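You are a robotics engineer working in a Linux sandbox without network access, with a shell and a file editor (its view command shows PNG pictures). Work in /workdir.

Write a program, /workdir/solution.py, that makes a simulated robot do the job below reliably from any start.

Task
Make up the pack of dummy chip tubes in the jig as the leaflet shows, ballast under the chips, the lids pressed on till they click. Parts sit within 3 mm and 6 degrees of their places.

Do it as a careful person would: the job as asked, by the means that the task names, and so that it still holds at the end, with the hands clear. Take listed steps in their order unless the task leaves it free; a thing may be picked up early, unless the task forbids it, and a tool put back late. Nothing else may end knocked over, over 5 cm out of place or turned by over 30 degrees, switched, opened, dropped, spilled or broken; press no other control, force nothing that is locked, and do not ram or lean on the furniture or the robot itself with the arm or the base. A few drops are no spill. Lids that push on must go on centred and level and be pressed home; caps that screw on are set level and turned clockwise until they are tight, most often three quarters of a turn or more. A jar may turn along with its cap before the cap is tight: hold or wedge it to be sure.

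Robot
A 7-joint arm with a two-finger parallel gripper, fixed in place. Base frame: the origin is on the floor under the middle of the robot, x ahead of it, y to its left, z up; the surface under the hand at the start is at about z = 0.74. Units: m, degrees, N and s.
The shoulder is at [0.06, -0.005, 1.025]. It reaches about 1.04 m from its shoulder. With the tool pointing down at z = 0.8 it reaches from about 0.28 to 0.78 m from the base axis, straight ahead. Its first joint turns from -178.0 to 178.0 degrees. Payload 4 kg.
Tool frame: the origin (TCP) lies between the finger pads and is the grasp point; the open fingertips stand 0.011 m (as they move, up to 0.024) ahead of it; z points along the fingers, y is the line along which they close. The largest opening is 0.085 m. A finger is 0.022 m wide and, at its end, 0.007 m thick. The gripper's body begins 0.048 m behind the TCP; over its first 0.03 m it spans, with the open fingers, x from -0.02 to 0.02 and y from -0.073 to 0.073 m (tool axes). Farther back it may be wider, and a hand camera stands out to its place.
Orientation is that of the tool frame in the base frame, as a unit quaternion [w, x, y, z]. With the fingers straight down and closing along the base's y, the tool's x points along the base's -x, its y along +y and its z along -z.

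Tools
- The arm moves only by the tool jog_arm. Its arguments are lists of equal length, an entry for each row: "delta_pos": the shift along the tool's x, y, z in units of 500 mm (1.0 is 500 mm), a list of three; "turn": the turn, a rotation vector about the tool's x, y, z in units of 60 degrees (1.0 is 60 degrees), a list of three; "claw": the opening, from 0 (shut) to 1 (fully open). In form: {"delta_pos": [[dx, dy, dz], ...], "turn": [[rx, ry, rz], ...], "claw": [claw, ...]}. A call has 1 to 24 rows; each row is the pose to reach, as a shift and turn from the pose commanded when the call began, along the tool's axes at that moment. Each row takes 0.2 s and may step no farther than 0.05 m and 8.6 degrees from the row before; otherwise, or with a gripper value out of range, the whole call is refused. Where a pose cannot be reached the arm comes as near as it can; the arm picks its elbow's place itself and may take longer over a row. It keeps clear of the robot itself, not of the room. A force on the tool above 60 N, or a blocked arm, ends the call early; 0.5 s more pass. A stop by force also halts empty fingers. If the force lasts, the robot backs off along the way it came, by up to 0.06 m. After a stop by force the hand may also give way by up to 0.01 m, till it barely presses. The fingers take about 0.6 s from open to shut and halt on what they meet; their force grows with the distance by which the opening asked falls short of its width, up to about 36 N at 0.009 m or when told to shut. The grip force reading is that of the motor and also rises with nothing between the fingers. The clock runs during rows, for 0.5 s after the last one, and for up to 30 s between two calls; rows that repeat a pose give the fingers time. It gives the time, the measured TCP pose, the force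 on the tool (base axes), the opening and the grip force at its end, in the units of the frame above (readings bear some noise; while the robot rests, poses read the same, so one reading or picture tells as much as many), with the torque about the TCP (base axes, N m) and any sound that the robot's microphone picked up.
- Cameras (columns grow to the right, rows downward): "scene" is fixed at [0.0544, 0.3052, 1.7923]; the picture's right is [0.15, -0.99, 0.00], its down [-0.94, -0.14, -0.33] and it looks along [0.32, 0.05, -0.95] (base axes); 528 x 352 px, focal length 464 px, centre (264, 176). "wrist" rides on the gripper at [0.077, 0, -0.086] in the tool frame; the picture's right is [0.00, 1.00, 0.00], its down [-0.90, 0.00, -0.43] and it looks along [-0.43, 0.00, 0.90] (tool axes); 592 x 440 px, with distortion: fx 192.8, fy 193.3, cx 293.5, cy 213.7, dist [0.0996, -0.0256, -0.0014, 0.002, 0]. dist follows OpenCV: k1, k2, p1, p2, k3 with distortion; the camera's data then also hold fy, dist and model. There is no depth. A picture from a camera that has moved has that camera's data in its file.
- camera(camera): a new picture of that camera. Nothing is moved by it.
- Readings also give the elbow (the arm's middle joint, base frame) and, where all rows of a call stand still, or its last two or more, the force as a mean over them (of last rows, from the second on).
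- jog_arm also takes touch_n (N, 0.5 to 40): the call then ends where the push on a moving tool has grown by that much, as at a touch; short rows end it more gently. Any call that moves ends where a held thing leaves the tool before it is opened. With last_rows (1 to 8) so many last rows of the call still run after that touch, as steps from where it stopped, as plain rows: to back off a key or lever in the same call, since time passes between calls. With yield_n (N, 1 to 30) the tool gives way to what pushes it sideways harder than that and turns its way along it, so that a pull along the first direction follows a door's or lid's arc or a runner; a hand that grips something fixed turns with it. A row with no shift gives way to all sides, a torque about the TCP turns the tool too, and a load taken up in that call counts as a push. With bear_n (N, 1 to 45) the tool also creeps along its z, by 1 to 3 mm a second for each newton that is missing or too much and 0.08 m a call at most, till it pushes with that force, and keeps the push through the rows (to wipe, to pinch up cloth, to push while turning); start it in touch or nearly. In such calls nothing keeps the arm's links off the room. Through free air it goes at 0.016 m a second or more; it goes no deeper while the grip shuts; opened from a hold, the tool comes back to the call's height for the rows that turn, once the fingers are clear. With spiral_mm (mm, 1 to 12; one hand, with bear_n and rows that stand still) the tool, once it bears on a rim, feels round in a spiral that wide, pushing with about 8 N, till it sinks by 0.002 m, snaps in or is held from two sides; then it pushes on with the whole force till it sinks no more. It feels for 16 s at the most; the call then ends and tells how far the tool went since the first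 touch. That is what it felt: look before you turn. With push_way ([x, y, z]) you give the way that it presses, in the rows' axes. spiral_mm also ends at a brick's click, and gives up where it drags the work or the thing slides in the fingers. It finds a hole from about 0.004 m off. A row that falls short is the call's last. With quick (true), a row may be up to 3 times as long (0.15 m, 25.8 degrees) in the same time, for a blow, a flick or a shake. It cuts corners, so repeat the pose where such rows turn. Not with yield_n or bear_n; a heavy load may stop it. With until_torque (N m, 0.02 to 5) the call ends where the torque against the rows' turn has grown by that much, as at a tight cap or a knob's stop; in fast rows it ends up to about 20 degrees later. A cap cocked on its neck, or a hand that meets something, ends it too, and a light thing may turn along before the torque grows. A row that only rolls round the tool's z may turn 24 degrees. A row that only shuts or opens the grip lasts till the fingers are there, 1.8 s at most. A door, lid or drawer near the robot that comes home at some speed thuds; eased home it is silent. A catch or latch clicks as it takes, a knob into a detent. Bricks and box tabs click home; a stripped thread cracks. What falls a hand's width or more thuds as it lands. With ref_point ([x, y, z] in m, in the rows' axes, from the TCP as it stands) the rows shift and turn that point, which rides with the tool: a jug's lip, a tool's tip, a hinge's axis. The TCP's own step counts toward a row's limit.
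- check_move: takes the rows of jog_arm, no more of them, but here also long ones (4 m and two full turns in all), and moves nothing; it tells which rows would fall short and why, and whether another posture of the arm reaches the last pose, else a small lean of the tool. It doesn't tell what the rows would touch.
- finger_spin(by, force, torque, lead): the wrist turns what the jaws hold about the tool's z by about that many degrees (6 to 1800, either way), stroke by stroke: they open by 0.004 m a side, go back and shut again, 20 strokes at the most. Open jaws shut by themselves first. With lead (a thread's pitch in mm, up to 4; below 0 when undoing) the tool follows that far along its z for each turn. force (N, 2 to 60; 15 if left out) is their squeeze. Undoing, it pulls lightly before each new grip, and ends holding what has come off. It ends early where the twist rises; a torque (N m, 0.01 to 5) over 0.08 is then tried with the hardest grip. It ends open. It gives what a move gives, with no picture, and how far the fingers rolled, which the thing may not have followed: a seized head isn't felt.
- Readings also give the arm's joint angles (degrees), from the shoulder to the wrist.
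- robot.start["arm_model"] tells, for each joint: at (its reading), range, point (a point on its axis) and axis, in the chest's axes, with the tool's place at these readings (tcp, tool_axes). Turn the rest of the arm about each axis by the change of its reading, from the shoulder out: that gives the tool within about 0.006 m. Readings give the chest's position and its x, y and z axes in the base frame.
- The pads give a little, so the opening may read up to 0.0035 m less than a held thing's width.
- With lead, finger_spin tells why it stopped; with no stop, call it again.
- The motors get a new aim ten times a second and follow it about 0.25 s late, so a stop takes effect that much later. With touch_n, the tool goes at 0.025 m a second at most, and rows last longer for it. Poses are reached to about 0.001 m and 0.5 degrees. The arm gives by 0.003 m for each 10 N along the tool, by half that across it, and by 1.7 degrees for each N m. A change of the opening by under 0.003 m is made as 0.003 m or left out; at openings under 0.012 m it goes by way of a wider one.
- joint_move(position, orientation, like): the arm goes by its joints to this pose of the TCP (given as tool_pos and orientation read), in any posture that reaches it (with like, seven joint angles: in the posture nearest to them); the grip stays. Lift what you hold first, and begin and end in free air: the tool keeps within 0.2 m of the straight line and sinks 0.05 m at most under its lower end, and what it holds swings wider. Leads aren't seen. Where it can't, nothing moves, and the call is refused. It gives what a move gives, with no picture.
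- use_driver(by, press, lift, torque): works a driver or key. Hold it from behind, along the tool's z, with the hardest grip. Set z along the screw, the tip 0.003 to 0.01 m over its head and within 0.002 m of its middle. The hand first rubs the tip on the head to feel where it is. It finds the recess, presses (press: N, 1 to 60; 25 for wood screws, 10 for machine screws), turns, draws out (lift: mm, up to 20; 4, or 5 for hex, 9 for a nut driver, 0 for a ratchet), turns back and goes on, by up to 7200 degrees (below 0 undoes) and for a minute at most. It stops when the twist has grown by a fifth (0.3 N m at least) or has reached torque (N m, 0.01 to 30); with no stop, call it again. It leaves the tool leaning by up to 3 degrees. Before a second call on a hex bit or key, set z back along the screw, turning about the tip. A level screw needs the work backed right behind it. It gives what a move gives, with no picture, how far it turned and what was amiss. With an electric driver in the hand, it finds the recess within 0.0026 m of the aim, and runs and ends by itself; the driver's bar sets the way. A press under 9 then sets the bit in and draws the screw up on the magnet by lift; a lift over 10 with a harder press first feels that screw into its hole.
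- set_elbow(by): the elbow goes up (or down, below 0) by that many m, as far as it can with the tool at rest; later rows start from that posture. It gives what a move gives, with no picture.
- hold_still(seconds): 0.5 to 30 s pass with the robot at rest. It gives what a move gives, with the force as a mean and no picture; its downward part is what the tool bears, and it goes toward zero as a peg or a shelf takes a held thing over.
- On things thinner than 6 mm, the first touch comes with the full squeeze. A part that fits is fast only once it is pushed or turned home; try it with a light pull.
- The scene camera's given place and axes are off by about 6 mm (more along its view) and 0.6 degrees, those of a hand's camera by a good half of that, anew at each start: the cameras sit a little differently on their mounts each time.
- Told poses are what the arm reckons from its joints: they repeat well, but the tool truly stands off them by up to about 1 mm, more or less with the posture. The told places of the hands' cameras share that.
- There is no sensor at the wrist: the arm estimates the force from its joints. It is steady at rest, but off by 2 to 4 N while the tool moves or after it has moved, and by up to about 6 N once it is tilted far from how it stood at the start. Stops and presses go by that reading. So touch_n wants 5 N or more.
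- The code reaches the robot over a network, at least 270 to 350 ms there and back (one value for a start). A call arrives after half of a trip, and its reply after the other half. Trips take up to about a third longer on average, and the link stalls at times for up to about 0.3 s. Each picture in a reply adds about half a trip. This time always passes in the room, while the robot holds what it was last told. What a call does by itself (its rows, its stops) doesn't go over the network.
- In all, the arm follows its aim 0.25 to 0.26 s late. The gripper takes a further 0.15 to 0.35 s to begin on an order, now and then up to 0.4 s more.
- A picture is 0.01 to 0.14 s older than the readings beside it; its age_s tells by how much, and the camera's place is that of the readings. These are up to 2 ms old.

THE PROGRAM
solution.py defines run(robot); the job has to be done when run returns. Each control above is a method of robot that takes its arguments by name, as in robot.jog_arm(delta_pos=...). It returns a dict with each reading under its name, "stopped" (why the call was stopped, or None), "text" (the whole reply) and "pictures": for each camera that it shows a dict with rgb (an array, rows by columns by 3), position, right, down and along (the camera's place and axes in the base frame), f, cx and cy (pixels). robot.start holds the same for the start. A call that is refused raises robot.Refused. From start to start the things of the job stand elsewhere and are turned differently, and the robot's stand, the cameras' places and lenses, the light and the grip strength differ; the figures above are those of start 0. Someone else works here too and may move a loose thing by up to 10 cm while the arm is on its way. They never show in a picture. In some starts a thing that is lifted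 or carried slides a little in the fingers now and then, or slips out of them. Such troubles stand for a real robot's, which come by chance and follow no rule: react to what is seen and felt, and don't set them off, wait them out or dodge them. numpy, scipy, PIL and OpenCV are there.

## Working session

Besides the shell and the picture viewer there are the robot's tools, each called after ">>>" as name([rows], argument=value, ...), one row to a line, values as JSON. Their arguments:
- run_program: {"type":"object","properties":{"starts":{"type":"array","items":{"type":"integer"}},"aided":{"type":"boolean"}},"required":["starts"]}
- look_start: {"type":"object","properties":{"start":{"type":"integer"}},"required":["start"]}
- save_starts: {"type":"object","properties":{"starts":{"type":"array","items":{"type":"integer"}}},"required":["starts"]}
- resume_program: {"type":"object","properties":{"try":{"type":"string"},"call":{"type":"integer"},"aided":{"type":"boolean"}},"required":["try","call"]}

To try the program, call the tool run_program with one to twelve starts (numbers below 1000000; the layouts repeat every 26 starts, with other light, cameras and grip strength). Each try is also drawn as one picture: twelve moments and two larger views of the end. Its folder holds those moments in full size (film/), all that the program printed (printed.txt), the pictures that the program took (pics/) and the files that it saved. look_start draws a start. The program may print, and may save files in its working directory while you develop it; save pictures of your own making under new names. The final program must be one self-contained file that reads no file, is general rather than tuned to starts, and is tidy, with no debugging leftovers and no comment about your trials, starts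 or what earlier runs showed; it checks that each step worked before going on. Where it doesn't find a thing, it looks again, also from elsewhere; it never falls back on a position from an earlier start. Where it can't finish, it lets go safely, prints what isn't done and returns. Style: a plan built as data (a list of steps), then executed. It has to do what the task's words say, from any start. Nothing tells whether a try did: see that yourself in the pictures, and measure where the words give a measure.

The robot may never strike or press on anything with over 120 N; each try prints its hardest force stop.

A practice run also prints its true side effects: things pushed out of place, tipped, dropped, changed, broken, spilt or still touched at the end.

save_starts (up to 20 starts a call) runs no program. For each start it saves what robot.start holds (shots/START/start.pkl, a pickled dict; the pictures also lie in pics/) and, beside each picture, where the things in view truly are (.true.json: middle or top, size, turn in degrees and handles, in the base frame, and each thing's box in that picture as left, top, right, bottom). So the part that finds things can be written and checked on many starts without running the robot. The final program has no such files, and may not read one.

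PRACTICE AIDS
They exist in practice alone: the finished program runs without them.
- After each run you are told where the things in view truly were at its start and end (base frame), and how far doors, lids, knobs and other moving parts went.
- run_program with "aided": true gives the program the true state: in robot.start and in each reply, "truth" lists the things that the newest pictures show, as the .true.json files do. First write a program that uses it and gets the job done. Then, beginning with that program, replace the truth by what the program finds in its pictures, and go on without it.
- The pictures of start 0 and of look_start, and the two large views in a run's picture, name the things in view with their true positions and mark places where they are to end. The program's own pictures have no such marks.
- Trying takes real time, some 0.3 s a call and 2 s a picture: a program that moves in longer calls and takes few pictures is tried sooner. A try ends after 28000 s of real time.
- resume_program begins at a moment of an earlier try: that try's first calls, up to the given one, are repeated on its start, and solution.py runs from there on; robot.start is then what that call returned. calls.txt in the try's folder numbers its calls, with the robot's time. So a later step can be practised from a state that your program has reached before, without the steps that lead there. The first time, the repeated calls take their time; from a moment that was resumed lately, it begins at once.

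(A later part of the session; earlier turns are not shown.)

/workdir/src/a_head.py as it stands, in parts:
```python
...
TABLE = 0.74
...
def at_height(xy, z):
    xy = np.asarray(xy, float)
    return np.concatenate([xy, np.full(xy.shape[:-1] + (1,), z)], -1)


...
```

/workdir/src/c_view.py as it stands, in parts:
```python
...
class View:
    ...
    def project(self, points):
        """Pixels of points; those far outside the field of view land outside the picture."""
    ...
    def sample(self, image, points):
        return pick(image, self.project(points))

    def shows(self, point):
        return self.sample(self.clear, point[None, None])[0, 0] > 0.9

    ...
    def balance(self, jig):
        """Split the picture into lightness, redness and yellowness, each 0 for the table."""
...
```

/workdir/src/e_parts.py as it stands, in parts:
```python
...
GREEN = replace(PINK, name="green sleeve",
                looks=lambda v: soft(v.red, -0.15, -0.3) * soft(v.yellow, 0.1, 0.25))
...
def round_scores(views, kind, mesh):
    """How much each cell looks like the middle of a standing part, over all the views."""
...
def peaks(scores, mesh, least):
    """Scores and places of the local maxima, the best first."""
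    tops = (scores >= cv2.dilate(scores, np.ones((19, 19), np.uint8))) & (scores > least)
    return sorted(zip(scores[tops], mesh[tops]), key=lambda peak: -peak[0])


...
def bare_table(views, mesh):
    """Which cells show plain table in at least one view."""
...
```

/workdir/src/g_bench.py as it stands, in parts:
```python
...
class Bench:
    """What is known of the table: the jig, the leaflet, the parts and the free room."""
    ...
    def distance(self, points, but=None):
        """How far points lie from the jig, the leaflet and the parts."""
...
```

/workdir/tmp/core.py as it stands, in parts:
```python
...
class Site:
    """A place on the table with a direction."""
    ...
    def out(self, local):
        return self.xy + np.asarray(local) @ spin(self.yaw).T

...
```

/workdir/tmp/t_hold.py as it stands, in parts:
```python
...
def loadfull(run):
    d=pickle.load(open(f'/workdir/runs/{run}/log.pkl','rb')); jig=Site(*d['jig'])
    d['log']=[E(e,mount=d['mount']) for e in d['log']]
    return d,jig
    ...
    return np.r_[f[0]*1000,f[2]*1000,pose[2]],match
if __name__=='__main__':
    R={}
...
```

>>> run_program(starts=[5,7,10,11,12,13,14,15,16,17,18,19], aided=true)

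```text
start 5: the program ran to its end; ended at 1061 s after 494 calls; force stops 0; side effects: none; picture: runs/019_start5/film.png
truly, at the start (base frame, m): plain tube middle [0.392, 0.341, 0.787], turned -118.0 degrees; pink sleeve middle [0.643, 0.243, 0.774], turned 137.0 degrees; ballast weight middle [0.377, 0.155, 0.765], turned -49.0 degrees; fake chip stack middle [0.58, -0.035, 0.758], turned 73.0 degrees; plain tube middle [0.657, 0.553, 0.787], turned -142.0 degrees; green sleeve middle [0.422, 0.449, 0.774], turned 148.0 degrees; ballast weight middle [0.742, -0.083, 0.765], turned -78.0 degrees; fake chip stack middle [0.646, 0.043, 0.758], turned -7.0 degrees; plain tube middle [0.572, 0.408, 0.787], turned -118.0 degrees; blue sleeve middle [0.566, 0.523, 0.774], turned -176.0 degrees; ballast weight middle [0.553, 0.071, 0.765], turned -77.0 degrees; fake chip stack middle [0.397, 0.088, 0.758], turned 171.0 degrees; tube carrier middle [0.49, 0.237, 0.754], turned -90.0 degrees; tube lid middle [0.424, -0.142, 0.748], turned -87.0 degrees; tube lid middle [0.654, 0.153, 0.748], turned -129.0 degrees; tube lid middle [0.619, -0.141, 0.748], turned 3.0 degrees
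truly, at the end (base frame, m): plain tube middle [0.567, 0.304, 0.795], turned -99.0 degrees; pink sleeve middle [0.643, 0.243, 0.774], turned 137.0 degrees; ballast weight middle [0.377, 0.155, 0.765], turned -49.0 degrees; fake chip stack middle [0.58, -0.035, 0.758], turned 73.0 degrees; plain tube middle [0.685, 0.625, 0.764], turned 156.0 degrees; green sleeve middle [0.422, 0.449, 0.774], turned 148.0 degrees; ballast weight middle [0.742, -0.083, 0.765], turned -78.0 degrees; fake chip stack middle [0.646, 0.043, 0.758], turned -7.0 degrees; plain tube middle [0.567, 0.231, 0.795], turned -93.0 degrees; blue sleeve middle [0.566, 0.523, 0.774], turned -176.0 degrees; ballast weight middle [0.553, 0.071, 0.765], turned -77.0 degrees; fake chip stack middle [0.397, 0.088, 0.758], turned 171.0 degrees; tube carrier middle [0.49, 0.237, 0.754], turned -90.0 degrees; tube lid middle [0.424, -0.142, 0.748], turned -87.0 degrees; tube lid middle [0.654, 0.153, 0.748], turned -129.0 degrees; tube lid middle [0.619, -0.141, 0.748], turned 3.0 degrees
tube (right): the tube slipped out of the fingers
tube (right): no tube was found that the hand can take
tube (right): no tube was found that the hand can take
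tube (right): no tube was found that the hand can take
tube (right): no tube was found that the hand can take
tube (right): no tube was found that the hand can take
tube (right): no tube was found that the hand can take
Stopped: the tube (right) failed time after time. Not done: tube (right), pink sleeve (left), green sleeve (middle), blue sleeve (right), ballast (left), ballast (middle), ballast (right), chip stack (left), chip stack (middle), chip stack (right), carrier (middle), lid (left), lid (middle), lid (right).

start 7: the program ran to its end; ended at 828 s after 408 calls; force stops 0; side effects: none; picture: runs/019_start7/film.png
truly, at the start (base frame, m): plain tube middle [0.585, 0.528, 0.787], turned 1.0 degrees; pink sleeve middle [0.71, 0.21, 0.774], turned -158.0 degrees; ballast weight middle [0.64, -0.187, 0.765], turned -73.0 degrees; fake chip stack middle [0.713, 0.125, 0.758], turned 160.0 degrees; plain tube middle [0.726, 0.46, 0.787], turned 133.0 degrees; green sleeve middle [0.646, 0.354, 0.774], turned -174.0 degrees; ballast weight middle [0.711, 0.041, 0.765], turned -10.0 degrees; fake chip stack middle [0.718, -0.11, 0.758], turned -144.0 degrees; plain tube middle [0.457, 0.241, 0.787], turned 12.0 degrees; blue sleeve middle [0.451, 0.415, 0.774], turned 83.0 degrees; ballast weight middle [0.514, 0.007, 0.765], turned -121.0 degrees; fake chip stack middle [0.789, -0.133, 0.758], turned -101.0 degrees; tube carrier middle [0.545, 0.296, 0.754], turned -89.0 degrees; tube lid middle [0.501, -0.085, 0.748], turned -86.0 degrees; tube lid middle [0.523, -0.25, 0.748], turned -9.0 degrees; tube lid middle [0.586, -0.068, 0.748], turned 93.0 degrees
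truly, at the end (base frame, m): green sleeve middle [0.618, 0.18, 0.791], turned -143.0 degrees; blue sleeve middle [0.618, 0.106, 0.791], turned 100.0 degrees; tube carrier middle [0.617, 0.18, 0.839], turned -90.0 degrees; tube lid middle [0.617, 0.18, 0.839], turned -11.0 degrees; tube lid middle [0.617, 0.106, 0.839], turned 77.0 degrees; tube lid middle [0.617, 0.254, 0.839], turned 160.0 degrees; tube pack leaflet middle [0.886, 0.151, 0.873], turned -95.0 degrees
The pack is made up.

start 10: the program ran to its end; ended at 1116 s after 534 calls; force stops 0; side effects: none; picture: runs/019_start10/film.png
truly, at the start (base frame, m): plain tube middle [0.478, 0.421, 0.787], turned 98.0 degrees; pink sleeve middle [0.659, 0.331, 0.774], turned 109.0 degrees; ballast weight middle [0.492, 0.038, 0.765], turned 164.0 degrees; fake chip stack middle [0.705, 0.084, 0.758], turned -146.0 degrees; plain tube middle [0.436, 0.548, 0.787], turned 18.0 degrees; green sleeve middle [0.759, 0.474, 0.774], turned -150.0 degrees; ballast weight middle [0.582, -0.21, 0.765], turned -77.0 degrees; fake chip stack middle [0.597, -0.063, 0.758], turned 96.0 degrees; plain tube middle [0.588, 0.426, 0.787], turned -147.0 degrees; blue sleeve middle [0.555, 0.562, 0.774], turned 163.0 degrees; ballast weight middle [0.697, 0.189, 0.765], turned 28.0 degrees; fake chip stack middle [0.708, -0.051, 0.758], turned -151.0 degrees; tube carrier middle [0.537, 0.25, 0.754], turned 91.0 degrees; tube lid middle [0.52, -0.136, 0.748], turned 34.0 degrees; tube lid middle [0.829, -0.147, 0.748], turned 93.0 degrees; tube lid middle [0.597, 0.016, 0.748], turned 84.0 degrees
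truly, at the end (base frame, m): plain tube middle [0.617, 0.106, 0.795], turned 116.0 degrees; pink sleeve middle [0.617, 0.255, 0.791], turned 143.0 degrees; ballast weight middle [0.492, 0.038, 0.765], turned 164.0 degrees; fake chip stack middle [0.705, 0.084, 0.758], turned -146.0 degrees; plain tube middle [0.617, 0.255, 0.795], turned 30.0 degrees; green sleeve middle [0.798, 0.519, 0.765], turned 138.0 degrees; ballast weight middle [0.582, -0.21, 0.765], turned -77.0 degrees; fake chip stack middle [0.597, -0.063, 0.758], turned 96.0 degrees; plain tube middle [0.617, 0.181, 0.795], turned -123.0 degrees; blue sleeve middle [0.555, 0.562, 0.774], turned 163.0 degrees; ballast weight middle [0.697, 0.189, 0.765], turned 28.0 degrees; fake chip stack middle [0.708, -0.051, 0.758], turned -151.0 degrees; tube carrier middle [0.537, 0.25, 0.754], turned 91.0 degrees; tube lid middle [0.52, -0.136, 0.748], turned 34.0 degrees; tube lid middle [0.829, -0.147, 0.748], turned 93.0 degrees; tube lid middle [0.597, 0.016, 0.748], turned 84.0 degrees
green sleeve (middle): the green sleeve slipped out of the fingers
green sleeve (middle): no green sleeve was found that the hand can take
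green sleeve (middle): no green sleeve was found that the hand can take
green sleeve (middle): no green sleeve was found that the hand can take
green sleeve (middle): no green sleeve was found that the hand can take
green sleeve (middle): no green sleeve was found that the hand can take
green sleeve (middle): no green sleeve was found that the hand can take
Stopped: the green sleeve (middle) failed time after time. Not done: green sleeve (middle), blue sleeve (right), ballast (left), ballast (middle), ballast (right), chip stack (left), chip stack (middle), chip stack (right), carrier (middle), lid (left), lid (middle), lid (right).

start 11: the program ran to its end; ended at 827 s after 410 calls; force stops 0; side effects: none; picture: runs/019_start11/film.png
truly, at the start (base frame, m): plain tube middle [0.386, 0.286, 0.787], turned 12.0 degrees; pink sleeve middle [0.407, 0.384, 0.774], turned -155.0 degrees; ballast weight middle [0.534, -0.142, 0.765], turned -164.0 degrees; fake chip stack middle [0.409, 0.071, 0.758], turned 122.0 degrees; plain tube middle [0.581, 0.398, 0.787], turned -76.0 degrees; green sleeve middle [0.493, 0.543, 0.774], turned 125.0 degrees; ballast weight middle [0.635, 0.176, 0.765], turned -94.0 degrees; fake chip stack middle [0.365, 0.208, 0.758], turned 27.0 degrees; plain tube middle [0.65, 0.481, 0.787], turned -64.0 degrees; blue sleeve middle [0.571, 0.605, 0.774], turned 92.0 degrees; ballast weight middle [0.666, 0.265, 0.765], turned 105.0 degrees; fake chip stack middle [0.58, -0.052, 0.758], turned -177.0 degrees; tube carrier middle [0.485, 0.2, 0.754], turned -89.0 degrees; tube lid middle [0.438, -0.152, 0.748], turned 175.0 degrees; tube lid middle [0.695, -0.038, 0.748], turned 39.0 degrees; tube lid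 middle [0.594, 0.057, 0.748], turned 151.0 degrees
truly, at the end (base frame, m): pink sleeve middle [0.567, 0.305, 0.791], turned -139.0 degrees; green sleeve middle [0.567, 0.231, 0.791], turned 137.0 degrees; blue sleeve middle [0.567, 0.156, 0.791], turned 105.0 degrees; tube carrier middle [0.567, 0.23, 0.839], turned -90.0 degrees; tube lid middle [0.568, 0.23, 0.839], turned -105.0 degrees; tube lid middle [0.568, 0.305, 0.839], turned 102.0 degrees; tube lid middle [0.567, 0.156, 0.839], turned -55.0 degrees; tube pack leaflet middle [0.831, 0.325, 0.873], turned -98.0 degrees
The pack is made up.

start 12: the program ran to its end; ended at 929 s after 463 calls; force stops 0; side effects: none; picture: runs/019_start12/film.png
truly, at the start (base frame, m): plain tube middle [0.444, 0.348, 0.787], turned 119.0 degrees; pink sleeve middle [0.512, 0.603, 0.774], turned -179.0 degrees; ballast weight middle [0.426, 0.23, 0.765], turned 123.0 degrees; fake chip stack middle [0.46, 0.161, 0.758], turned 161.0 degrees; plain tube middle [0.729, 0.355, 0.787], turned -172.0 degrees; green sleeve middle [0.738, 0.538, 0.774], turned 81.0 degrees; ballast weight middle [0.762, -0.086, 0.765], turned -135.0 degrees; fake chip stack middle [0.577, 0.089, 0.758], turned -118.0 degrees; plain tube middle [0.53, 0.428, 0.787], turned -67.0 degrees; blue sleeve middle [0.464, 0.527, 0.774], turned -157.0 degrees; ballast weight middle [0.709, 0.165, 0.765], turned 173.0 degrees; fake chip stack middle [0.561, -0.089, 0.758], turned -118.0 degrees; tube carrier middle [0.529, 0.262, 0.754], turned -90.0 degrees; tube lid middle [0.482, -0.156, 0.748], turned 159.0 degrees; tube lid middle [0.734, 0.055, 0.748], turned -118.0 degrees; tube lid middle [0.519, 0.005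, 0.748], turned 125.0 degrees
truly, at the end (base frame, m): pink sleeve middle [0.617, 0.355, 0.791], turned -167.0 degrees; green sleeve middle [0.617, 0.281, 0.791], turned 105.0 degrees; blue sleeve middle [0.618, 0.208, 0.791], turned -146.0 degrees; tube carrier middle [0.617, 0.28, 0.839], turned -90.0 degrees; tube lid middle [0.618, 0.207, 0.839], turned -123.0 degrees; tube lid middle [0.617, 0.354, 0.839], turned -61.0 degrees; tube lid middle [0.617, 0.28, 0.839], turned -176.0 degrees; tube pack leaflet middle [0.898, 0.277, 0.873], turned -92.0 degrees
tube (right): the fingers missed the tube
The pack is made up.

start 13: the program ran to its end; ended at 903 s after 442 calls; force stops 0; side effects: none; picture: runs/019_start13/film.png
truly, at the start (base frame, m): plain tube middle [0.639, 0.331, 0.787], turned -156.0 degrees; pink sleeve middle [0.821, 0.435, 0.774], turned 75.0 degrees; ballast weight middle [0.636, -0.046, 0.765], turned 162.0 degrees; fake chip stack middle [0.645, -0.125, 0.758], turned -157.0 degrees; plain tube middle [0.761, 0.112, 0.787], turned 103.0 degrees; green sleeve middle [0.574, 0.505, 0.774], turned -138.0 degrees; ballast weight middle [0.557, -0.033, 0.765], turned 41.0 degrees; fake chip stack middle [0.507, -0.248, 0.758], turned -180.0 degrees; plain tube middle [0.753, 0.345, 0.787], turned 135.0 degrees; blue sleeve middle [0.569, 0.414, 0.774], turned -74.0 degrees; ballast weight middle [0.771, -0.184, 0.765], turned 2.0 degrees; fake chip stack middle [0.737, 0.036, 0.758], turned 141.0 degrees; tube carrier middle [0.572, 0.14, 0.754], turned 88.0 degrees; tube lid middle [0.505, -0.158, 0.748], turned -120.0 degrees; tube lid middle [0.601, -0.278, 0.748], turned -75.0 degrees; tube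 lid middle [0.858, -0.205, 0.748], turned 132.0 degrees
truly, at the end (base frame, m): pink sleeve middle [0.668, 0.205, 0.791], turned 106.0 degrees; green sleeve middle [0.668, 0.13, 0.791], turned -119.0 degrees; blue sleeve middle [0.668, 0.056, 0.791], turned -50.0 degrees; tube carrier middle [0.667, 0.13, 0.839], turned 90.0 degrees; tube lid middle [0.668, 0.205, 0.839], turned -42.0 degrees; tube lid middle [0.668, 0.13, 0.839], turned 19.0 degrees; tube lid middle [0.668, 0.056, 0.839], turned -154.0 degrees; tube pack leaflet middle [0.916, 0.13, 0.873], turned -90.0 degrees
The pack is made up.

start 14: the program ran to its end; ended at 1278 s after 573 calls; force stops 0; side effects: none; picture: runs/019_start14/film.png
truly, at the start (base frame, m): plain tube middle [0.227, 0.416, 0.787], turned -126.0 degrees; pink sleeve middle [0.198, 0.584, 0.774], turned -119.0 degrees; ballast weight middle [0.36, 0.278, 0.765], turned 82.0 degrees; fake chip stack middle [0.509, 0.171, 0.758], turned 105.0 degrees; plain tube middle [0.3, 0.556, 0.787], turned -145.0 degrees; green sleeve middle [0.156, 0.497, 0.774], turned 84.0 degrees; ballast weight middle [0.533, 0.255, 0.765], turned 64.0 degrees; fake chip stack middle [0.617, 0.319, 0.758], turned 33.0 degrees; plain tube middle [0.366, 0.61, 0.787], turned 18.0 degrees; blue sleeve middle [0.177, 0.67, 0.774], turned 51.0 degrees; ballast weight middle [0.481, 0.497, 0.765], turned -122.0 degrees; fake chip stack middle [0.706, 0.296, 0.758], turned -109.0 degrees; tube carrier middle [0.392, 0.357, 0.754], turned 135.0 degrees; tube lid middle [0.553, 0.109, 0.748], turned 134.0 degrees; tube lid middle [0.55, 0.444, 0.748], turned 48.0 degrees; tube lid middle [0.665, 0.191, 0.748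], turned 168.0 degrees
truly, at the end (base frame, m): plain tube middle [0.437, 0.411, 0.78], turned -158.0 degrees; pink sleeve middle [0.198, 0.584, 0.774], turned -119.0 degrees; ballast weight middle [0.36, 0.278, 0.765], turned 82.0 degrees; fake chip stack middle [0.509, 0.171, 0.758], turned 105.0 degrees; plain tube middle [0.397, 0.475, 0.795], turned -111.0 degrees; green sleeve middle [0.156, 0.497, 0.774], turned 84.0 degrees; ballast weight middle [0.533, 0.255, 0.765], turned 64.0 degrees; fake chip stack middle [0.617, 0.319, 0.758], turned 33.0 degrees; plain tube middle [0.26, 0.679, 0.764], turned 7.0 degrees; blue sleeve middle [0.177, 0.67, 0.774], turned 51.0 degrees; ballast weight middle [0.481, 0.497, 0.765], turned -122.0 degrees; fake chip stack middle [0.706, 0.296, 0.758], turned -109.0 degrees; tube carrier middle [0.392, 0.357, 0.754], turned 135.0 degrees; tube lid middle [0.553, 0.109, 0.748], turned 134.0 degrees; tube lid middle [0.55, 0.444, 0.748], turned 48.0 degrees; tube lid middle [0.665, 0.191, 0.748], turned 168.0 degrees
tube (left): the tube slipped out of the fingers
tube (left): the arm fell short
tube (left): the tube has moved in the fingers
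tube (left): the tube (left) does not go into its place
tube (middle): the tube is not where it was
tube (middle): no tube was found that the hand can take
tube (middle): the arm fell short
tube (middle): no tube was found that the hand can take
tube (middle): the arm fell short
tube (middle): no tube was found that the hand can take
tube (middle): the arm fell short
Stopped: the tube (middle) failed time after time. Not done: tube (middle), tube (right), pink sleeve (left), green sleeve (middle), blue sleeve (right), ballast (left), ballast (middle), ballast (right), chip stack (left), chip stack (middle), chip stack (right), carrier (middle), lid (left), lid (middle), lid (right).

start 15: the program ran to its end; ended at 487 s after 218 calls; force stops 0; side effects: tubes tube2 is still touched; picture: runs/019_start15/film.png
truly, at the start (base frame, m): plain tube middle [0.264, 0.753, 0.787], turned -30.0 degrees; pink sleeve middle [0.052, 0.742, 0.774], turned 60.0 degrees; ballast weight middle [0.425, 0.404, 0.765], turned -124.0 degrees; fake chip stack middle [0.438, 0.502, 0.758], turned 58.0 degrees; plain tube middle [0.145, 0.559, 0.787], turned 8.0 degrees; green sleeve middle [0.04, 0.52, 0.774], turned -132.0 degrees; ballast weight middle [0.574, 0.276, 0.765], turned -17.0 degrees; fake chip stack middle [0.351, 0.225, 0.758], turned 134.0 degrees; plain tube middle [0.305, 0.645, 0.787], turned 17.0 degrees; blue sleeve middle [0.001, 0.618, 0.774], turned 54.0 degrees; ballast weight middle [0.44, 0.164, 0.765], turned -164.0 degrees; fake chip stack middle [0.589, 0.188, 0.758], turned -103.0 degrees; tube carrier middle [0.26, 0.426, 0.754], turned -38.0 degrees; tube lid middle [0.562, 0.376, 0.748], turned -136.0 degrees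; tube lid middle [0.497, 0.209, 0.748], turned -50.0 degrees; tube lid middle [0.452, 0.275, 0.748], turned -108.0 degrees
truly, at the end (base frame, m): plain tube middle [0.264, 0.753, 0.787], turned -30.0 degrees; pink sleeve middle [0.052, 0.742, 0.774], turned 60.0 degrees; ballast weight middle [0.425, 0.404, 0.765], turned -124.0 degrees; fake chip stack middle [0.438, 0.502, 0.758], turned 58.0 degrees; plain tube middle [0.256, 0.545, 0.795], turned 34.0 degrees; green sleeve middle [0.04, 0.52, 0.774], turned -132.0 degrees; ballast weight middle [0.574, 0.276, 0.765], turned -17.0 degrees; fake chip stack middle [0.351, 0.225, 0.758], turned 134.0 degrees; plain tube middle [0.152, 0.613, 1.05], turned 26.0 degrees; blue sleeve middle [0.001, 0.618, 0.774], turned 54.0 degrees; ballast weight middle [0.44, 0.164, 0.765], turned -164.0 degrees; fake chip stack middle [0.589, 0.188, 0.758], turned -103.0 degrees; tube carrier middle [0.26, 0.426, 0.754], turned -38.0 degrees; tube lid middle [0.562, 0.376, 0.748], turned -136.0 degrees; tube lid middle [0.497, 0.209, 0.748], turned -50.0 degrees; tube lid middle [0.452, 0.275, 0.748], turned -108.0 degrees
tube (left): the tube slipped out of the fingers
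tube (left): the arm fell short
tube (left): the arm fell short
tube (left): the arm fell short
tube (left): the arm fell short
tube (left): the arm fell short
tube (left): the arm fell short
Stopped: the tube (left) failed time after time. Not done: tube (left), tube (middle), tube (right), pink sleeve (left), green sleeve (middle), blue sleeve (right), ballast (left), ballast (middle), ballast (right), chip stack (left), chip stack (middle), chip stack (right), carrier (middle), lid (left), lid (middle), lid (right).

start 16: the program ran to its end; ended at 1068 s after 519 calls; force stops 0; side effects: none; picture: runs/019_start16/film.png
truly, at the start (base frame, m): plain tube middle [0.459, 0.371, 0.787], turned 179.0 degrees; pink sleeve middle [0.654, 0.378, 0.774], turned -156.0 degrees; ballast weight middle [0.633, 0.199, 0.765], turned 38.0 degrees; fake chip stack middle [0.773, -0.104, 0.758], turned 50.0 degrees; plain tube middle [0.504, 0.478, 0.787], turned 84.0 degrees; green sleeve middle [0.653, 0.602, 0.774], turned 103.0 degrees; ballast weight middle [0.436, -0.226, 0.765], turned -110.0 degrees; fake chip stack middle [0.384, -0.026, 0.758], turned 74.0 degrees; plain tube middle [0.381, 0.436, 0.787], turned -92.0 degrees; blue sleeve middle [0.526, 0.618, 0.774], turned 112.0 degrees; ballast weight middle [0.632, 0.302, 0.765], turned -84.0 degrees; fake chip stack middle [0.479, -0.019, 0.758], turned -128.0 degrees; tube carrier middle [0.421, 0.2, 0.754], turned 101.0 degrees; tube lid middle [0.419, -0.141, 0.748], turned -165.0 degrees; tube lid middle [0.625, 0.086, 0.748], turned -111.0 degrees; tube lid middle [0.603, -0.155, 0.748], turned -160.0 degrees
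truly, at the end (base frame, m): pink sleeve middle [0.567, 0.305, 0.791], turned -123.0 degrees; green sleeve middle [0.567, 0.23, 0.791], turned 121.0 degrees; blue sleeve middle [0.567, 0.157, 0.791], turned 124.0 degrees; tube carrier middle [0.567, 0.23, 0.839], turned 91.0 degrees; tube lid middle [0.568, 0.305, 0.839], turned -86.0 degrees; tube lid middle [0.568, 0.157, 0.839], turned 21.0 degrees; tube lid middle [0.567, 0.23, 0.839], turned -85.0 degrees; tube pack leaflet middle [0.832, 0.161, 0.873], turned -83.0 degrees
tube (middle): the tube has moved in the fingers
tube (middle): the fingers missed the tube
pink sleeve (left): the pink sleeve slipped out of the fingers
blue sleeve (right): the blue sleeve has moved in the fingers
The pack is made up.

start 17: the program ran to its end; ended at 937 s after 458 calls; force stops 0; side effects: none; picture: runs/019_start17/film.png
truly, at the start (base frame, m): plain tube middle [0.506, 0.391, 0.787], turned -73.0 degrees; pink sleeve middle [0.737, 0.605, 0.774], turned -86.0 degrees; ballast weight middle [0.534, 0.064, 0.765], turned 36.0 degrees; fake chip stack middle [0.489, -0.031, 0.758], turned 81.0 degrees; plain tube middle [0.565, 0.484, 0.787], turned -167.0 degrees; green sleeve middle [0.646, 0.469, 0.774], turned -64.0 degrees; ballast weight middle [0.679, 0.272, 0.765], turned -166.0 degrees; fake chip stack middle [0.698, 0.184, 0.758], turned 89.0 degrees; plain tube middle [0.684, 0.365, 0.787], turned 161.0 degrees; blue sleeve middle [0.469, 0.557, 0.774], turned -93.0 degrees; ballast weight middle [0.655, 0.02, 0.765], turned 74.0 degrees; fake chip stack middle [0.65, 0.083, 0.758], turned 9.0 degrees; tube carrier middle [0.494, 0.215, 0.754], turned -124.0 degrees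; tube lid middle [0.516, -0.195, 0.748], turned -144.0 degrees; tube lid middle [0.557, -0.077, 0.748], turned -88.0 degrees; tube lid middle [0.765, 0.002, 0.748], turned -174.0 degrees
truly, at the end (base frame, m): pink sleeve middle [0.618, 0.305, 0.791], turned -65.0 degrees; green sleeve middle [0.617, 0.231, 0.791], turned -39.0 degrees; ballast weight middle [0.685, 0.341, 0.76], turned 177.0 degrees; blue sleeve middle [0.617, 0.157, 0.791], turned -81.0 degrees; tube carrier middle [0.618, 0.23, 0.839], turned -90.0 degrees; tube lid middle [0.618, 0.231, 0.839], turned -63.0 degrees; tube lid middle [0.618, 0.304, 0.839], turned -19.0 degrees; tube lid middle [0.618, 0.156, 0.839], turned -114.0 degrees; tube pack leaflet middle [0.875, 0.286, 0.873], turned -81.0 degrees
tube (middle): the tube has moved in the fingers
ballast (right): the ballast slipped out of the fingers
The pack is made up.

start 18: the program ran to its end; ended at 820 s after 413 calls; force stops 0; side effects: none; picture: runs/019_start18/film.png
truly, at the start (base frame, m): plain tube middle [0.417, 0.425, 0.787], turned 31.0 degrees; pink sleeve middle [0.445, 0.52, 0.774], turned -7.0 degrees; ballast weight middle [0.511, 0.015, 0.765], turned 7.0 degrees; fake chip stack middle [0.684, -0.188, 0.758], turned -92.0 degrees; plain tube middle [0.597, 0.521, 0.787], turned -144.0 degrees; green sleeve middle [0.686, 0.532, 0.774], turned -54.0 degrees; ballast weight middle [0.467, -0.218, 0.765], turned -95.0 degrees; fake chip stack middle [0.625, 0.0, 0.758], turned -47.0 degrees; plain tube middle [0.674, 0.41, 0.787], turned -16.0 degrees; blue sleeve middle [0.699, 0.252, 0.774], turned -32.0 degrees; ballast weight middle [0.555, 0.199, 0.765], turned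 -72.0 degrees; fake chip stack middle [0.499, 0.074, 0.758], turned 98.0 degrees; tube carrier middle [0.47, 0.247, 0.754], turned -90.0 degrees; tube lid middle [0.468, -0.077, 0.748], turned -3.0 degrees; tube lid middle [0.686, 0.142, 0.748], turned -74.0 degrees; tube lid middle [0.596, -0.117, 0.748], turned -81.0 degrees
truly, at the end (base frame, m): pink sleeve middle [0.618, 0.305, 0.791], turned 5.0 degrees; green sleeve middle [0.617, 0.231, 0.791], turned -33.0 degrees; blue sleeve middle [0.617, 0.157, 0.791], turned 49.0 degrees; tube carrier middle [0.617, 0.23, 0.839], turned -90.0 degrees; tube lid middle [0.618, 0.304, 0.839], turned 66.0 degrees; tube lid middle [0.618, 0.157, 0.839], turned 4.0 degrees; tube lid middle [0.618, 0.231, 0.839], turned -11.0 degrees; tube pack leaflet middle [0.86, 0.213, 0.873], turned -86.0 degrees
The pack is made up.

start 19: the program ran to its end; ended at 1254 s after 591 calls; force stops 0; side effects: none; picture: runs/019_start19/film.png
truly, at the start (base frame, m): plain tube middle [0.499, 0.473, 0.787], turned -116.0 degrees; pink sleeve middle [0.588, 0.454, 0.774], turned 17.0 degrees; ballast weight middle [0.525, 0.035, 0.765], turned -94.0 degrees; fake chip stack middle [0.506, -0.078, 0.758], turned -42.0 degrees; plain tube middle [0.462, 0.363, 0.787], turned -68.0 degrees; green sleeve middle [0.782, 0.481, 0.774], turned 149.0 degrees; ballast weight middle [0.423, 0.11, 0.765], turned 111.0 degrees; fake chip stack middle [0.603, -0.21, 0.758], turned -44.0 degrees; plain tube middle [0.662, 0.557, 0.787], turned 122.0 degrees; blue sleeve middle [0.687, 0.364, 0.774], turned -103.0 degrees; ballast weight middle [0.784, -0.101, 0.765], turned 153.0 degrees; fake chip stack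 middle [0.718, -0.093, 0.758], turned 85.0 degrees; tube carrier middle [0.53, 0.202, 0.754], turned -85.0 degrees; tube lid middle [0.479, -0.202, 0.748], turned -158.0 degrees; tube lid middle [0.61, 0.002, 0.748], turned -129.0 degrees; tube lid middle [0.751, -0.234, 0.748], turned 83.0 degrees
truly, at the end (base frame, m): plain tube middle [0.617, 0.255, 0.795], turned -100.0 degrees; pink sleeve middle [0.617, 0.255, 0.791], turned 37.0 degrees; ballast weight middle [0.525, 0.035, 0.765], turned -94.0 degrees; fake chip stack middle [0.506, -0.078, 0.758], turned -42.0 degrees; plain tube middle [0.617, 0.18, 0.795], turned -46.0 degrees; green sleeve middle [0.782, 0.481, 0.774], turned 149.0 degrees; ballast weight middle [0.423, 0.11, 0.765], turned 111.0 degrees; fake chip stack middle [0.603, -0.21, 0.758], turned -44.0 degrees; plain tube middle [0.616, 0.106, 0.795], turned 142.0 degrees; blue sleeve middle [0.687, 0.364, 0.774], turned -103.0 degrees; ballast weight middle [0.784, -0.101, 0.765], turned 153.0 degrees; fake chip stack middle [0.718, -0.093, 0.758], turned 85.0 degrees; tube carrier middle [0.53, 0.202, 0.754], turned -85.0 degrees; tube lid middle [0.479, -0.202, 0.748], turned -158.0 degrees; tube lid middle [0.61, 0.002, 0.748], turned -129.0 degrees; tube lid middle [0.751, -0.234, 0.748], turned 83.0 degrees
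green sleeve (middle): no green sleeve was found that the hand can take
green sleeve (middle): no green sleeve was found that the hand can take
green sleeve (middle): no green sleeve was found that the hand can take
green sleeve (middle): no green sleeve was found that the hand can take
green sleeve (middle): no green sleeve was found that the hand can take
green sleeve (middle): no green sleeve was found that the hand can take
green sleeve (middle): no green sleeve was found that the hand can take
Stopped: the green sleeve (middle) failed time after time. Not done: green sleeve (middle), blue sleeve (right), ballast (left), ballast (middle), ballast (right), chip stack (left), chip stack (middle), chip stack (right), carrier (middle), lid (left), lid (middle), lid (right).
```

```bash
cd /workdir; for s in 5 10 14 15 16 17 19; do echo "=== $s"; grep -a -B3 'STOP' runs/019_start$s/notes.txt | grep -av 'pic \|^--' | cut -c1-200 | head -40; done; grep -a 'fitted ' runs/019_start17/notes.txt | grep -av pic | tail -12
```

```text
=== 5
t162 held 0.2683 0.4745 0.0445 14.5
t162 set_down [0.5665 0.43  ]
t165 STOP/HEARD stopped in row 8: the held thing left the tool; the commande thud [0.6553 0.5463 0.8264] [0.6239 0.5035 0.9553] 0.0408
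t1045 survey 13 14
t1045 MISHAP no tube was found that the hand can take
t1061 STOP/HEARD   [0.6888 0.4993 0.9616] [0.6873 0.4971 1.0275] 0.0629
=== 10
t247 held 0.1591 0.6106 0.0499 11.5
t247 set_down [0.5768 0.4199]
t250 STOP/HEARD stopped in row 7: the held thing left the tool; the commande  [0.7542 0.4698 0.8044] [0.7384 0.4651 0.934 ] 0.0471
=== 14
t96 held 0.0257 0.3767 0.0449 10.8
t101 hold 0.25 0.3377
t104 STOP/HEARD stopped in row 6: the held thing left the tool; the commande thud [0.4536 0.4192 0.9571] [0.3974 0.4767 0.8837] 0.0415
t269 held 1.231 0.386 0.0452 13.2
t274 hold 0.25 0.3568
t280 STOP/HEARD   [0.3966 0.4773 0.8634] [0.3973 0.4776 0.8598] 0.0456
t280 MISHAP the arm fell short
t283 STOP/HEARD   [0.3973 0.4776 0.8598] [0.3996 0.4746 1.0824] 0.0456
t704 survey 13 15
t723 STOP/HEARD   [0.15   0.539  0.9594] [0.1933 0.5003 0.9595] 0.0636
t723 MISHAP the arm fell short
t724 STOP/HEARD   [0.1933 0.5003 0.9595] [0.1931 0.5006 0.9591] 0.0636
t980 survey 13 15
t1000 STOP/HEARD   [0.1478 0.5379 0.9597] [0.1648 0.5226 0.9593] 0.0636
t1000 MISHAP the arm fell short
t1001 STOP/HEARD   [0.1648 0.5226 0.9593] [0.1644 0.5229 0.9594] 0.0636
t1257 survey 13 15
t1276 STOP/HEARD   [0.1491 0.5383 0.9568] [0.1919 0.5006 0.9572] 0.0636
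t1276 MISHAP the arm fell short
t1278 STOP/HEARD   [0.1916 0.501  0.9568] [0.1916 0.501  0.9569] 0.0636
=== 15
t88 held 0.0399 0.3541 0.0447 13.0
t93 hold 0.25 0.4902
t95 STOP/HEARD stopped in row 6: the held thing left the tool; the commande thud [0.3103 0.491  0.9519] [0.2574 0.5447 0.8869] 0.0403
t276 held 0.164 0.3296 0.0443 12.7
t280 hold 0.25 0.5081
t284 STOP/HEARD   [0.3097 0.4904 0.9552] [0.2537 0.5532 0.897 ] 0.0473
t284 MISHAP the arm fell short
t286 STOP/HEARD   [0.2537 0.5532 0.897 ] [0.2567 0.5508 1.0584] 0.0464
t316 held 0.3193 0.3521 0.0443 12.0
t321 hold 0.25 0.5064
t324 STOP/HEARD   [0.3112 0.4912 0.956 ] [0.2575 0.5554 0.8956] 0.0487
t324 MISHAP the arm fell short
t326 STOP/HEARD   [0.2575 0.5554 0.8956] [0.2605 0.5548 1.0606] 0.0464
t356 held 0.1692 0.3218 0.0437 6.9
t360 hold 0.25 0.5039
t363 STOP/HEARD   [0.3109 0.4915 0.953 ] [0.2575 0.5563 0.8945] 0.0481
t363 MISHAP the arm fell short
t366 STOP/HEARD   [0.2575 0.5563 0.8945] [0.2601 0.5549 1.0591] 0.0473
t395 held 1.7424 0.3035 0.0437 8.4
t399 hold 0.25 0.4922
t402 STOP/HEARD   [0.3114 0.4917 0.9559] [0.2565 0.5554 0.8949] 0.0477
t402 MISHAP the arm fell short
t405 STOP/HEARD   [0.2565 0.5554 0.8949] [0.26   0.5546 1.0625] 0.0468
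t434 held 0.1923 0.3319 0.0437 9.2
t439 hold 0.25 0.5234
t442 STOP/HEARD   [0.3093 0.4903 0.9563] [0.2546 0.5544 0.895 ] 0.0477
t442 MISHAP the arm fell short
t445 STOP/HEARD   [0.2546 0.5544 0.895 ] [0.2582 0.5532 1.0626] 0.0468
t474 held 1.6007 0.3153 0.0433 6.8
t478 hold 0.25 0.5196
t481 STOP/HEARD   [0.3087 0.4915 0.9574] [0.2531 0.5554 0.8952] 0.0477
t481 MISHAP the arm fell short
t481 set_down [0.1517 0.6197]
t484 STOP/HEARD   [0.2531 0.5554 0.8952] [0.1513 0.615  0.9194] 0.0468
=== 16
t326 see pink sleeve 0.4958 [ 0.0006 -0.0004  0.    ]
t335 held 0.4661 0.4642 0.0495 7.2
t338 STOP/HEARD stopped in row 7: the held thing left the tool; the commande  [0.5686 0.4292 0.8033] [0.5681 0.4277 0.9302] 0.0473
=== 17
t574 see ballast 0.4345 [0.0001 0.0004 0.    ]
t584 held 1.161 0.3961 0.0384 27.6
t587 STOP/HEARD stopped in row 7: the held thing left the tool; the commande  [0.6787 0.2716 0.798 ] [0.676 0.263 0.925] 0.0283
=== 19
t1242 survey 11 12
t1242 MISHAP no green sleeve was found that the hand can take
t1254 STOP/HEARD   [0.7241 0.4393 0.9584] [0.7234 0.4383 1.0404] 0.0693
t426 fitted green sleeve (middle) [-0.15   1.725  1.2  ] 0.5623 [0.37, 0.0]
t495 fitted blue sleeve (right) [0.9   1.875 1.8  ] 0.5619 [0.52, 0.0]
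t533 fitted ballast (left) [1.65 0.45 1.2 ] 0.35 [0.77, 1.0]
t569 fitted ballast (middle) [0.9  1.05 1.8 ] 0.379 [0.74, 1.0]
t596 fitted ballast (right) [-2.2875  2.9062  9.    ] 0.291 [0.48, 0.22]
t635 fitted chip stack (left) [-0.75  -1.725 -5.4  ] 0.4107 [1.0, 1.0]
t674 fitted chip stack (middle) [ 2.25  -0.225 -2.4  ] 0.3913 [1.0, 1.0]
t709 fitted chip stack (right) [ 1.8187 -1.2187 -6.225 ] 0.4253 [0.25, 0.55]
t748 fitted carrier (middle) [1.5375 1.8    0.75  ] 0.3982 [0.96, 1.0]
t788 fitted lid (left) [1.575 1.2   0.9  ] 0.5874 [1.0, 1.0]
t841 fitted lid (middle) [1.35 1.2  0.6 ] 0.5249 [1.0, 1.0]
t922 fitted lid (right) [1.5375 1.1437 0.225 ] 0.5814 [1.0, 1.0]
```

```bash
cd /workdir && sed -n '17,50p' runs/019_start15/notes.txt | cut -c1-200; echo; sed -n '17,45p' runs/019_start14/notes.txt | cut -c1-200; cd tmp; python3 - <<'EOF'
from t_hold import *
ims=[]
for run,idx in (('019_start15',(18,19,20,21,22)),('019_start14',(18,19,20,21,22))):
    L=loadfull(run)[0]['log']; ims.append(np.hstack([cv2.resize(L[i]['rgb'][:,110:480,::-1],None,fx=0.8,fy=0.8,interpolation=cv2.INTER_AREA) for i in idx]))
cv2.imwrite('a.png',np.vstack(ims))
EOF
```

```text
t66 survey 16 16
t66 grasp tube [0.1442 0.5582] 30.0 0 0.063 18.2
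t80 pic 16 grab
t80 see tube 0.3709 [ 0.0003 -0.      0.    ]
t88 pic 17 grab
t88 held 0.0399 0.3541 0.0447 13.0
t93 pic 18 sight
t93 hold 0.25 0.4902
t95 STOP/HEARD stopped in row 6: the held thing left the tool; the commande thud [0.3103 0.491  0.9519] [0.2574 0.5447 0.8869] 0.0403
t96 MISHAP the tube slipped out of the fingers
t98 pic 19 is_fitted
t101 pic 20 is_fitted
t101 fitted tube (left) [ -1.575   1.95  -14.7  ] 0.2051 [0.44, 0.37]
t106 pic 21 is_fitted
t108 pic 22 is_fitted
t108 fitted tube (left) [ -0.6     1.425 -15.   ] 0.1824 [0.6, 0.4]
t112 pic 23 survey
t115 pic 24 survey
t119 pic 25 survey
t122 pic 26 survey
t125 pic 27 survey
t128 pic 28 survey
t132 pic 29 survey
t135 pic 30 survey
t138 pic 31 survey
t141 pic 32 survey
t141 survey 15 16
t151 pic 33 survey
t155 pic 34 survey
t158 pic 35 survey
t161 pic 36 survey
t164 pic 37 survey
t168 pic 38 survey
t171 pic 39 survey

t72 survey 16 16
t72 grasp tube [0.225  0.4168] 30.0 0 0.063 18.2
t88 pic 16 grab
t88 see tube 0.3486 [ 0.0016 -0.002   0.    ]
t96 pic 17 grab
t96 held 0.0257 0.3767 0.0449 10.8
t101 pic 18 sight
t101 hold 0.25 0.3377
t104 STOP/HEARD stopped in row 6: the held thing left the tool; the commande thud [0.4536 0.4192 0.9571] [0.3974 0.4767 0.8837] 0.0415
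t106 MISHAP the tube slipped out of the fingers
t108 pic 19 is_fitted
t111 pic 20 is_fitted
t111 fitted tube (left) [  1.8187  -3.5625 -11.55  ] 0.1797 [0.01, 0.01]
t116 pic 21 is_fitted
t118 pic 22 is_fitted
t118 fitted tube (left) [ -1.725  -2.625 -12.6  ] 0.1382 [0.01, 0.0]
t122 pic 23 survey
t126 pic 24 survey
t129 pic 25 survey
t133 pic 26 survey
t136 pic 27 survey
t140 pic 28 survey
t143 pic 29 survey
t147 pic 30 survey
t150 pic 31 survey
t154 pic 32 survey
t154 survey 15 16
t164 pic 33 survey
t168 pic 34 survey
```

View /workdir/tmp/a.png

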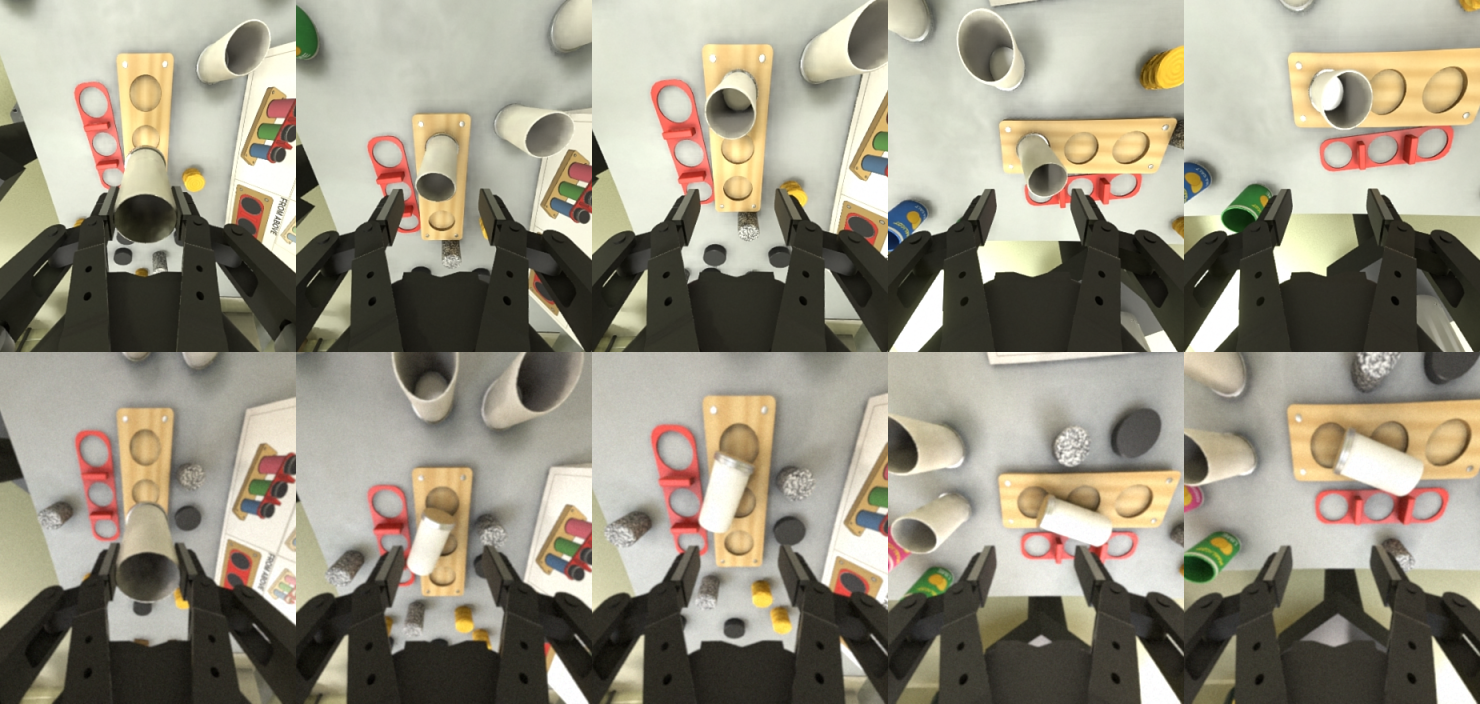

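```bash
cd /workdir && grep -a 'survey [0-9]' runs/019_start19/notes.txt | head -3; cd tmp; cat > t_look.py <<'EOF'
from t_hold import *
def crops(run,pt,idx,n=4,half=70,sc=2):
    L=loadfull(run)[0]['log']; out=[]
    for i in idx:
        v=L[i]['view']
        if v.shows(np.array(pt)): out.append((np.linalg.norm(v.origin-pt),i,v.project(np.array([pt]))[0]))
    out.sort(key=lambda o:o[0]); ims=[]
    for _,i,p in out[:n]:
        im=cv2.getRectSubPix(L[i]['rgb'][:,:,::-1].copy(),(2*half,2*half),tuple(p.tolist())); im=cv2.resize(im,None,fx=sc,fy=sc,interpolation=cv2.INTER_CUBIC)
        cv2.putText(im,f'{run[4:]} {i}',(3,14),0,0.45,(0,0,255),1); ims.append(im)
    while len(ims)<n: ims.append(np.zeros((2*half*sc,2*half*sc,3),np.uint8))
    return np.hstack(ims)
def surveys(run):
    L=loadfull(run)[0]['log']; idx=[i for i,e in enumerate(L) if e['tag']=='survey']; return idx
if __name__=='__main__':
    rows=[crops('019_start19',(0.782,0.481,0.78),surveys('019_start19')[:20],5),
      crops('019_start5',(0.685,0.625,0.764),surveys('019_start5')[10:30],5),
      crops('019_start10',(0.798,0.519,0.765),surveys('019_start10')[10:30],5),
      crops('019_start14',(0.26,0.679,0.764),surveys('019_start14')[-30:],5)]
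    cv2.imwrite('a.png',np.vstack(rows))
EOF
python3 t_look.py
```

```text
t69 survey 15 16
t114 survey 15 16
t161 survey 15 16
```

View /workdir/tmp/a.png

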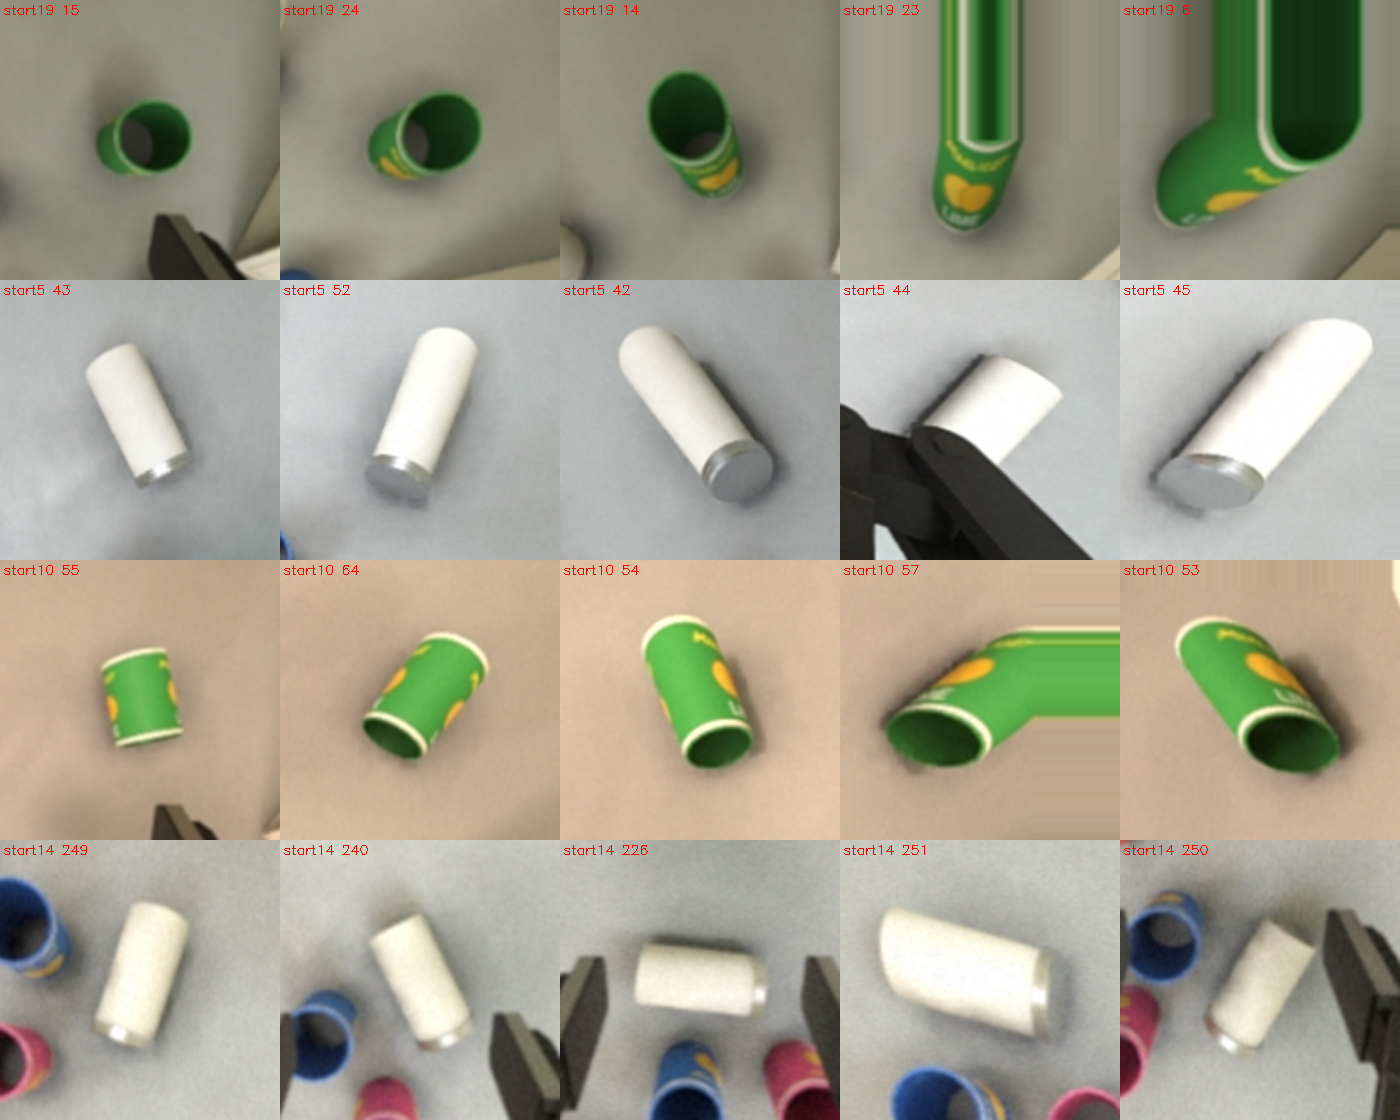

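```bash
cd /workdir/tmp; cat > t_19.py <<'EOF'
from t_hold import *
run=sys.argv[1]
d,jig=loadfull(run); L=d['log']
V=[L[i]['view'].balance(jig) for i in range(1,16)]
b=Bench(jig,Site(*d['sheet']))
bare=bare_table(V,b.mesh).astype(np.uint8)
top = cv2.morphologyEx(cv2.morphologyEx(bare, cv2.MORPH_OPEN, np.ones((9, 9))),cv2.MORPH_CLOSE, np.ones((81, 81)))
fixed=b.distance(at_height(b.mesh,TABLE))
sc=round_scores(V,GREEN,b.mesh); print(peaks(sc,b.mesh,0.1)[:3])
im=np.dstack([bare*200,top*200,(fixed<0.012)*200+sc.clip(0,1)*255]).clip(0,255).astype(np.uint8)
v=V[-1]; p=at_height(np.array([[0.83,0.44],[0.80,0.43],[0.78,0.54],[0.74,0.44]]),TABLE); print(v.sample(v.tones,p[None]))
im=cv2.resize(im.transpose(1,0,2)[:,::-1],None,fx=1.4,fy=1.4)
w=L[15]['rgb'][:,:,::-1]
out=np.zeros((max(im.shape[0],440),im.shape[1]+592,3),np.uint8); out[:im.shape[0],:im.shape[1]]=im; out[:440,im.shape[1]:]=w
cv2.imwrite('a.png',out)
EOF
python3 t_19.py 019_start19
```

```text
[(np.float64(0.7503738169689876), array([0.781, 0.481])), (np.float64(0.10929191631025353), array([0.769, 0.427]))]
[[[ 0.033 -0.02  -0.007]
  [-0.01  -0.038  0.008]
  [ 0.04  -0.012 -0.002]
  [-0.037 -0.032  0.02 ]]]
```

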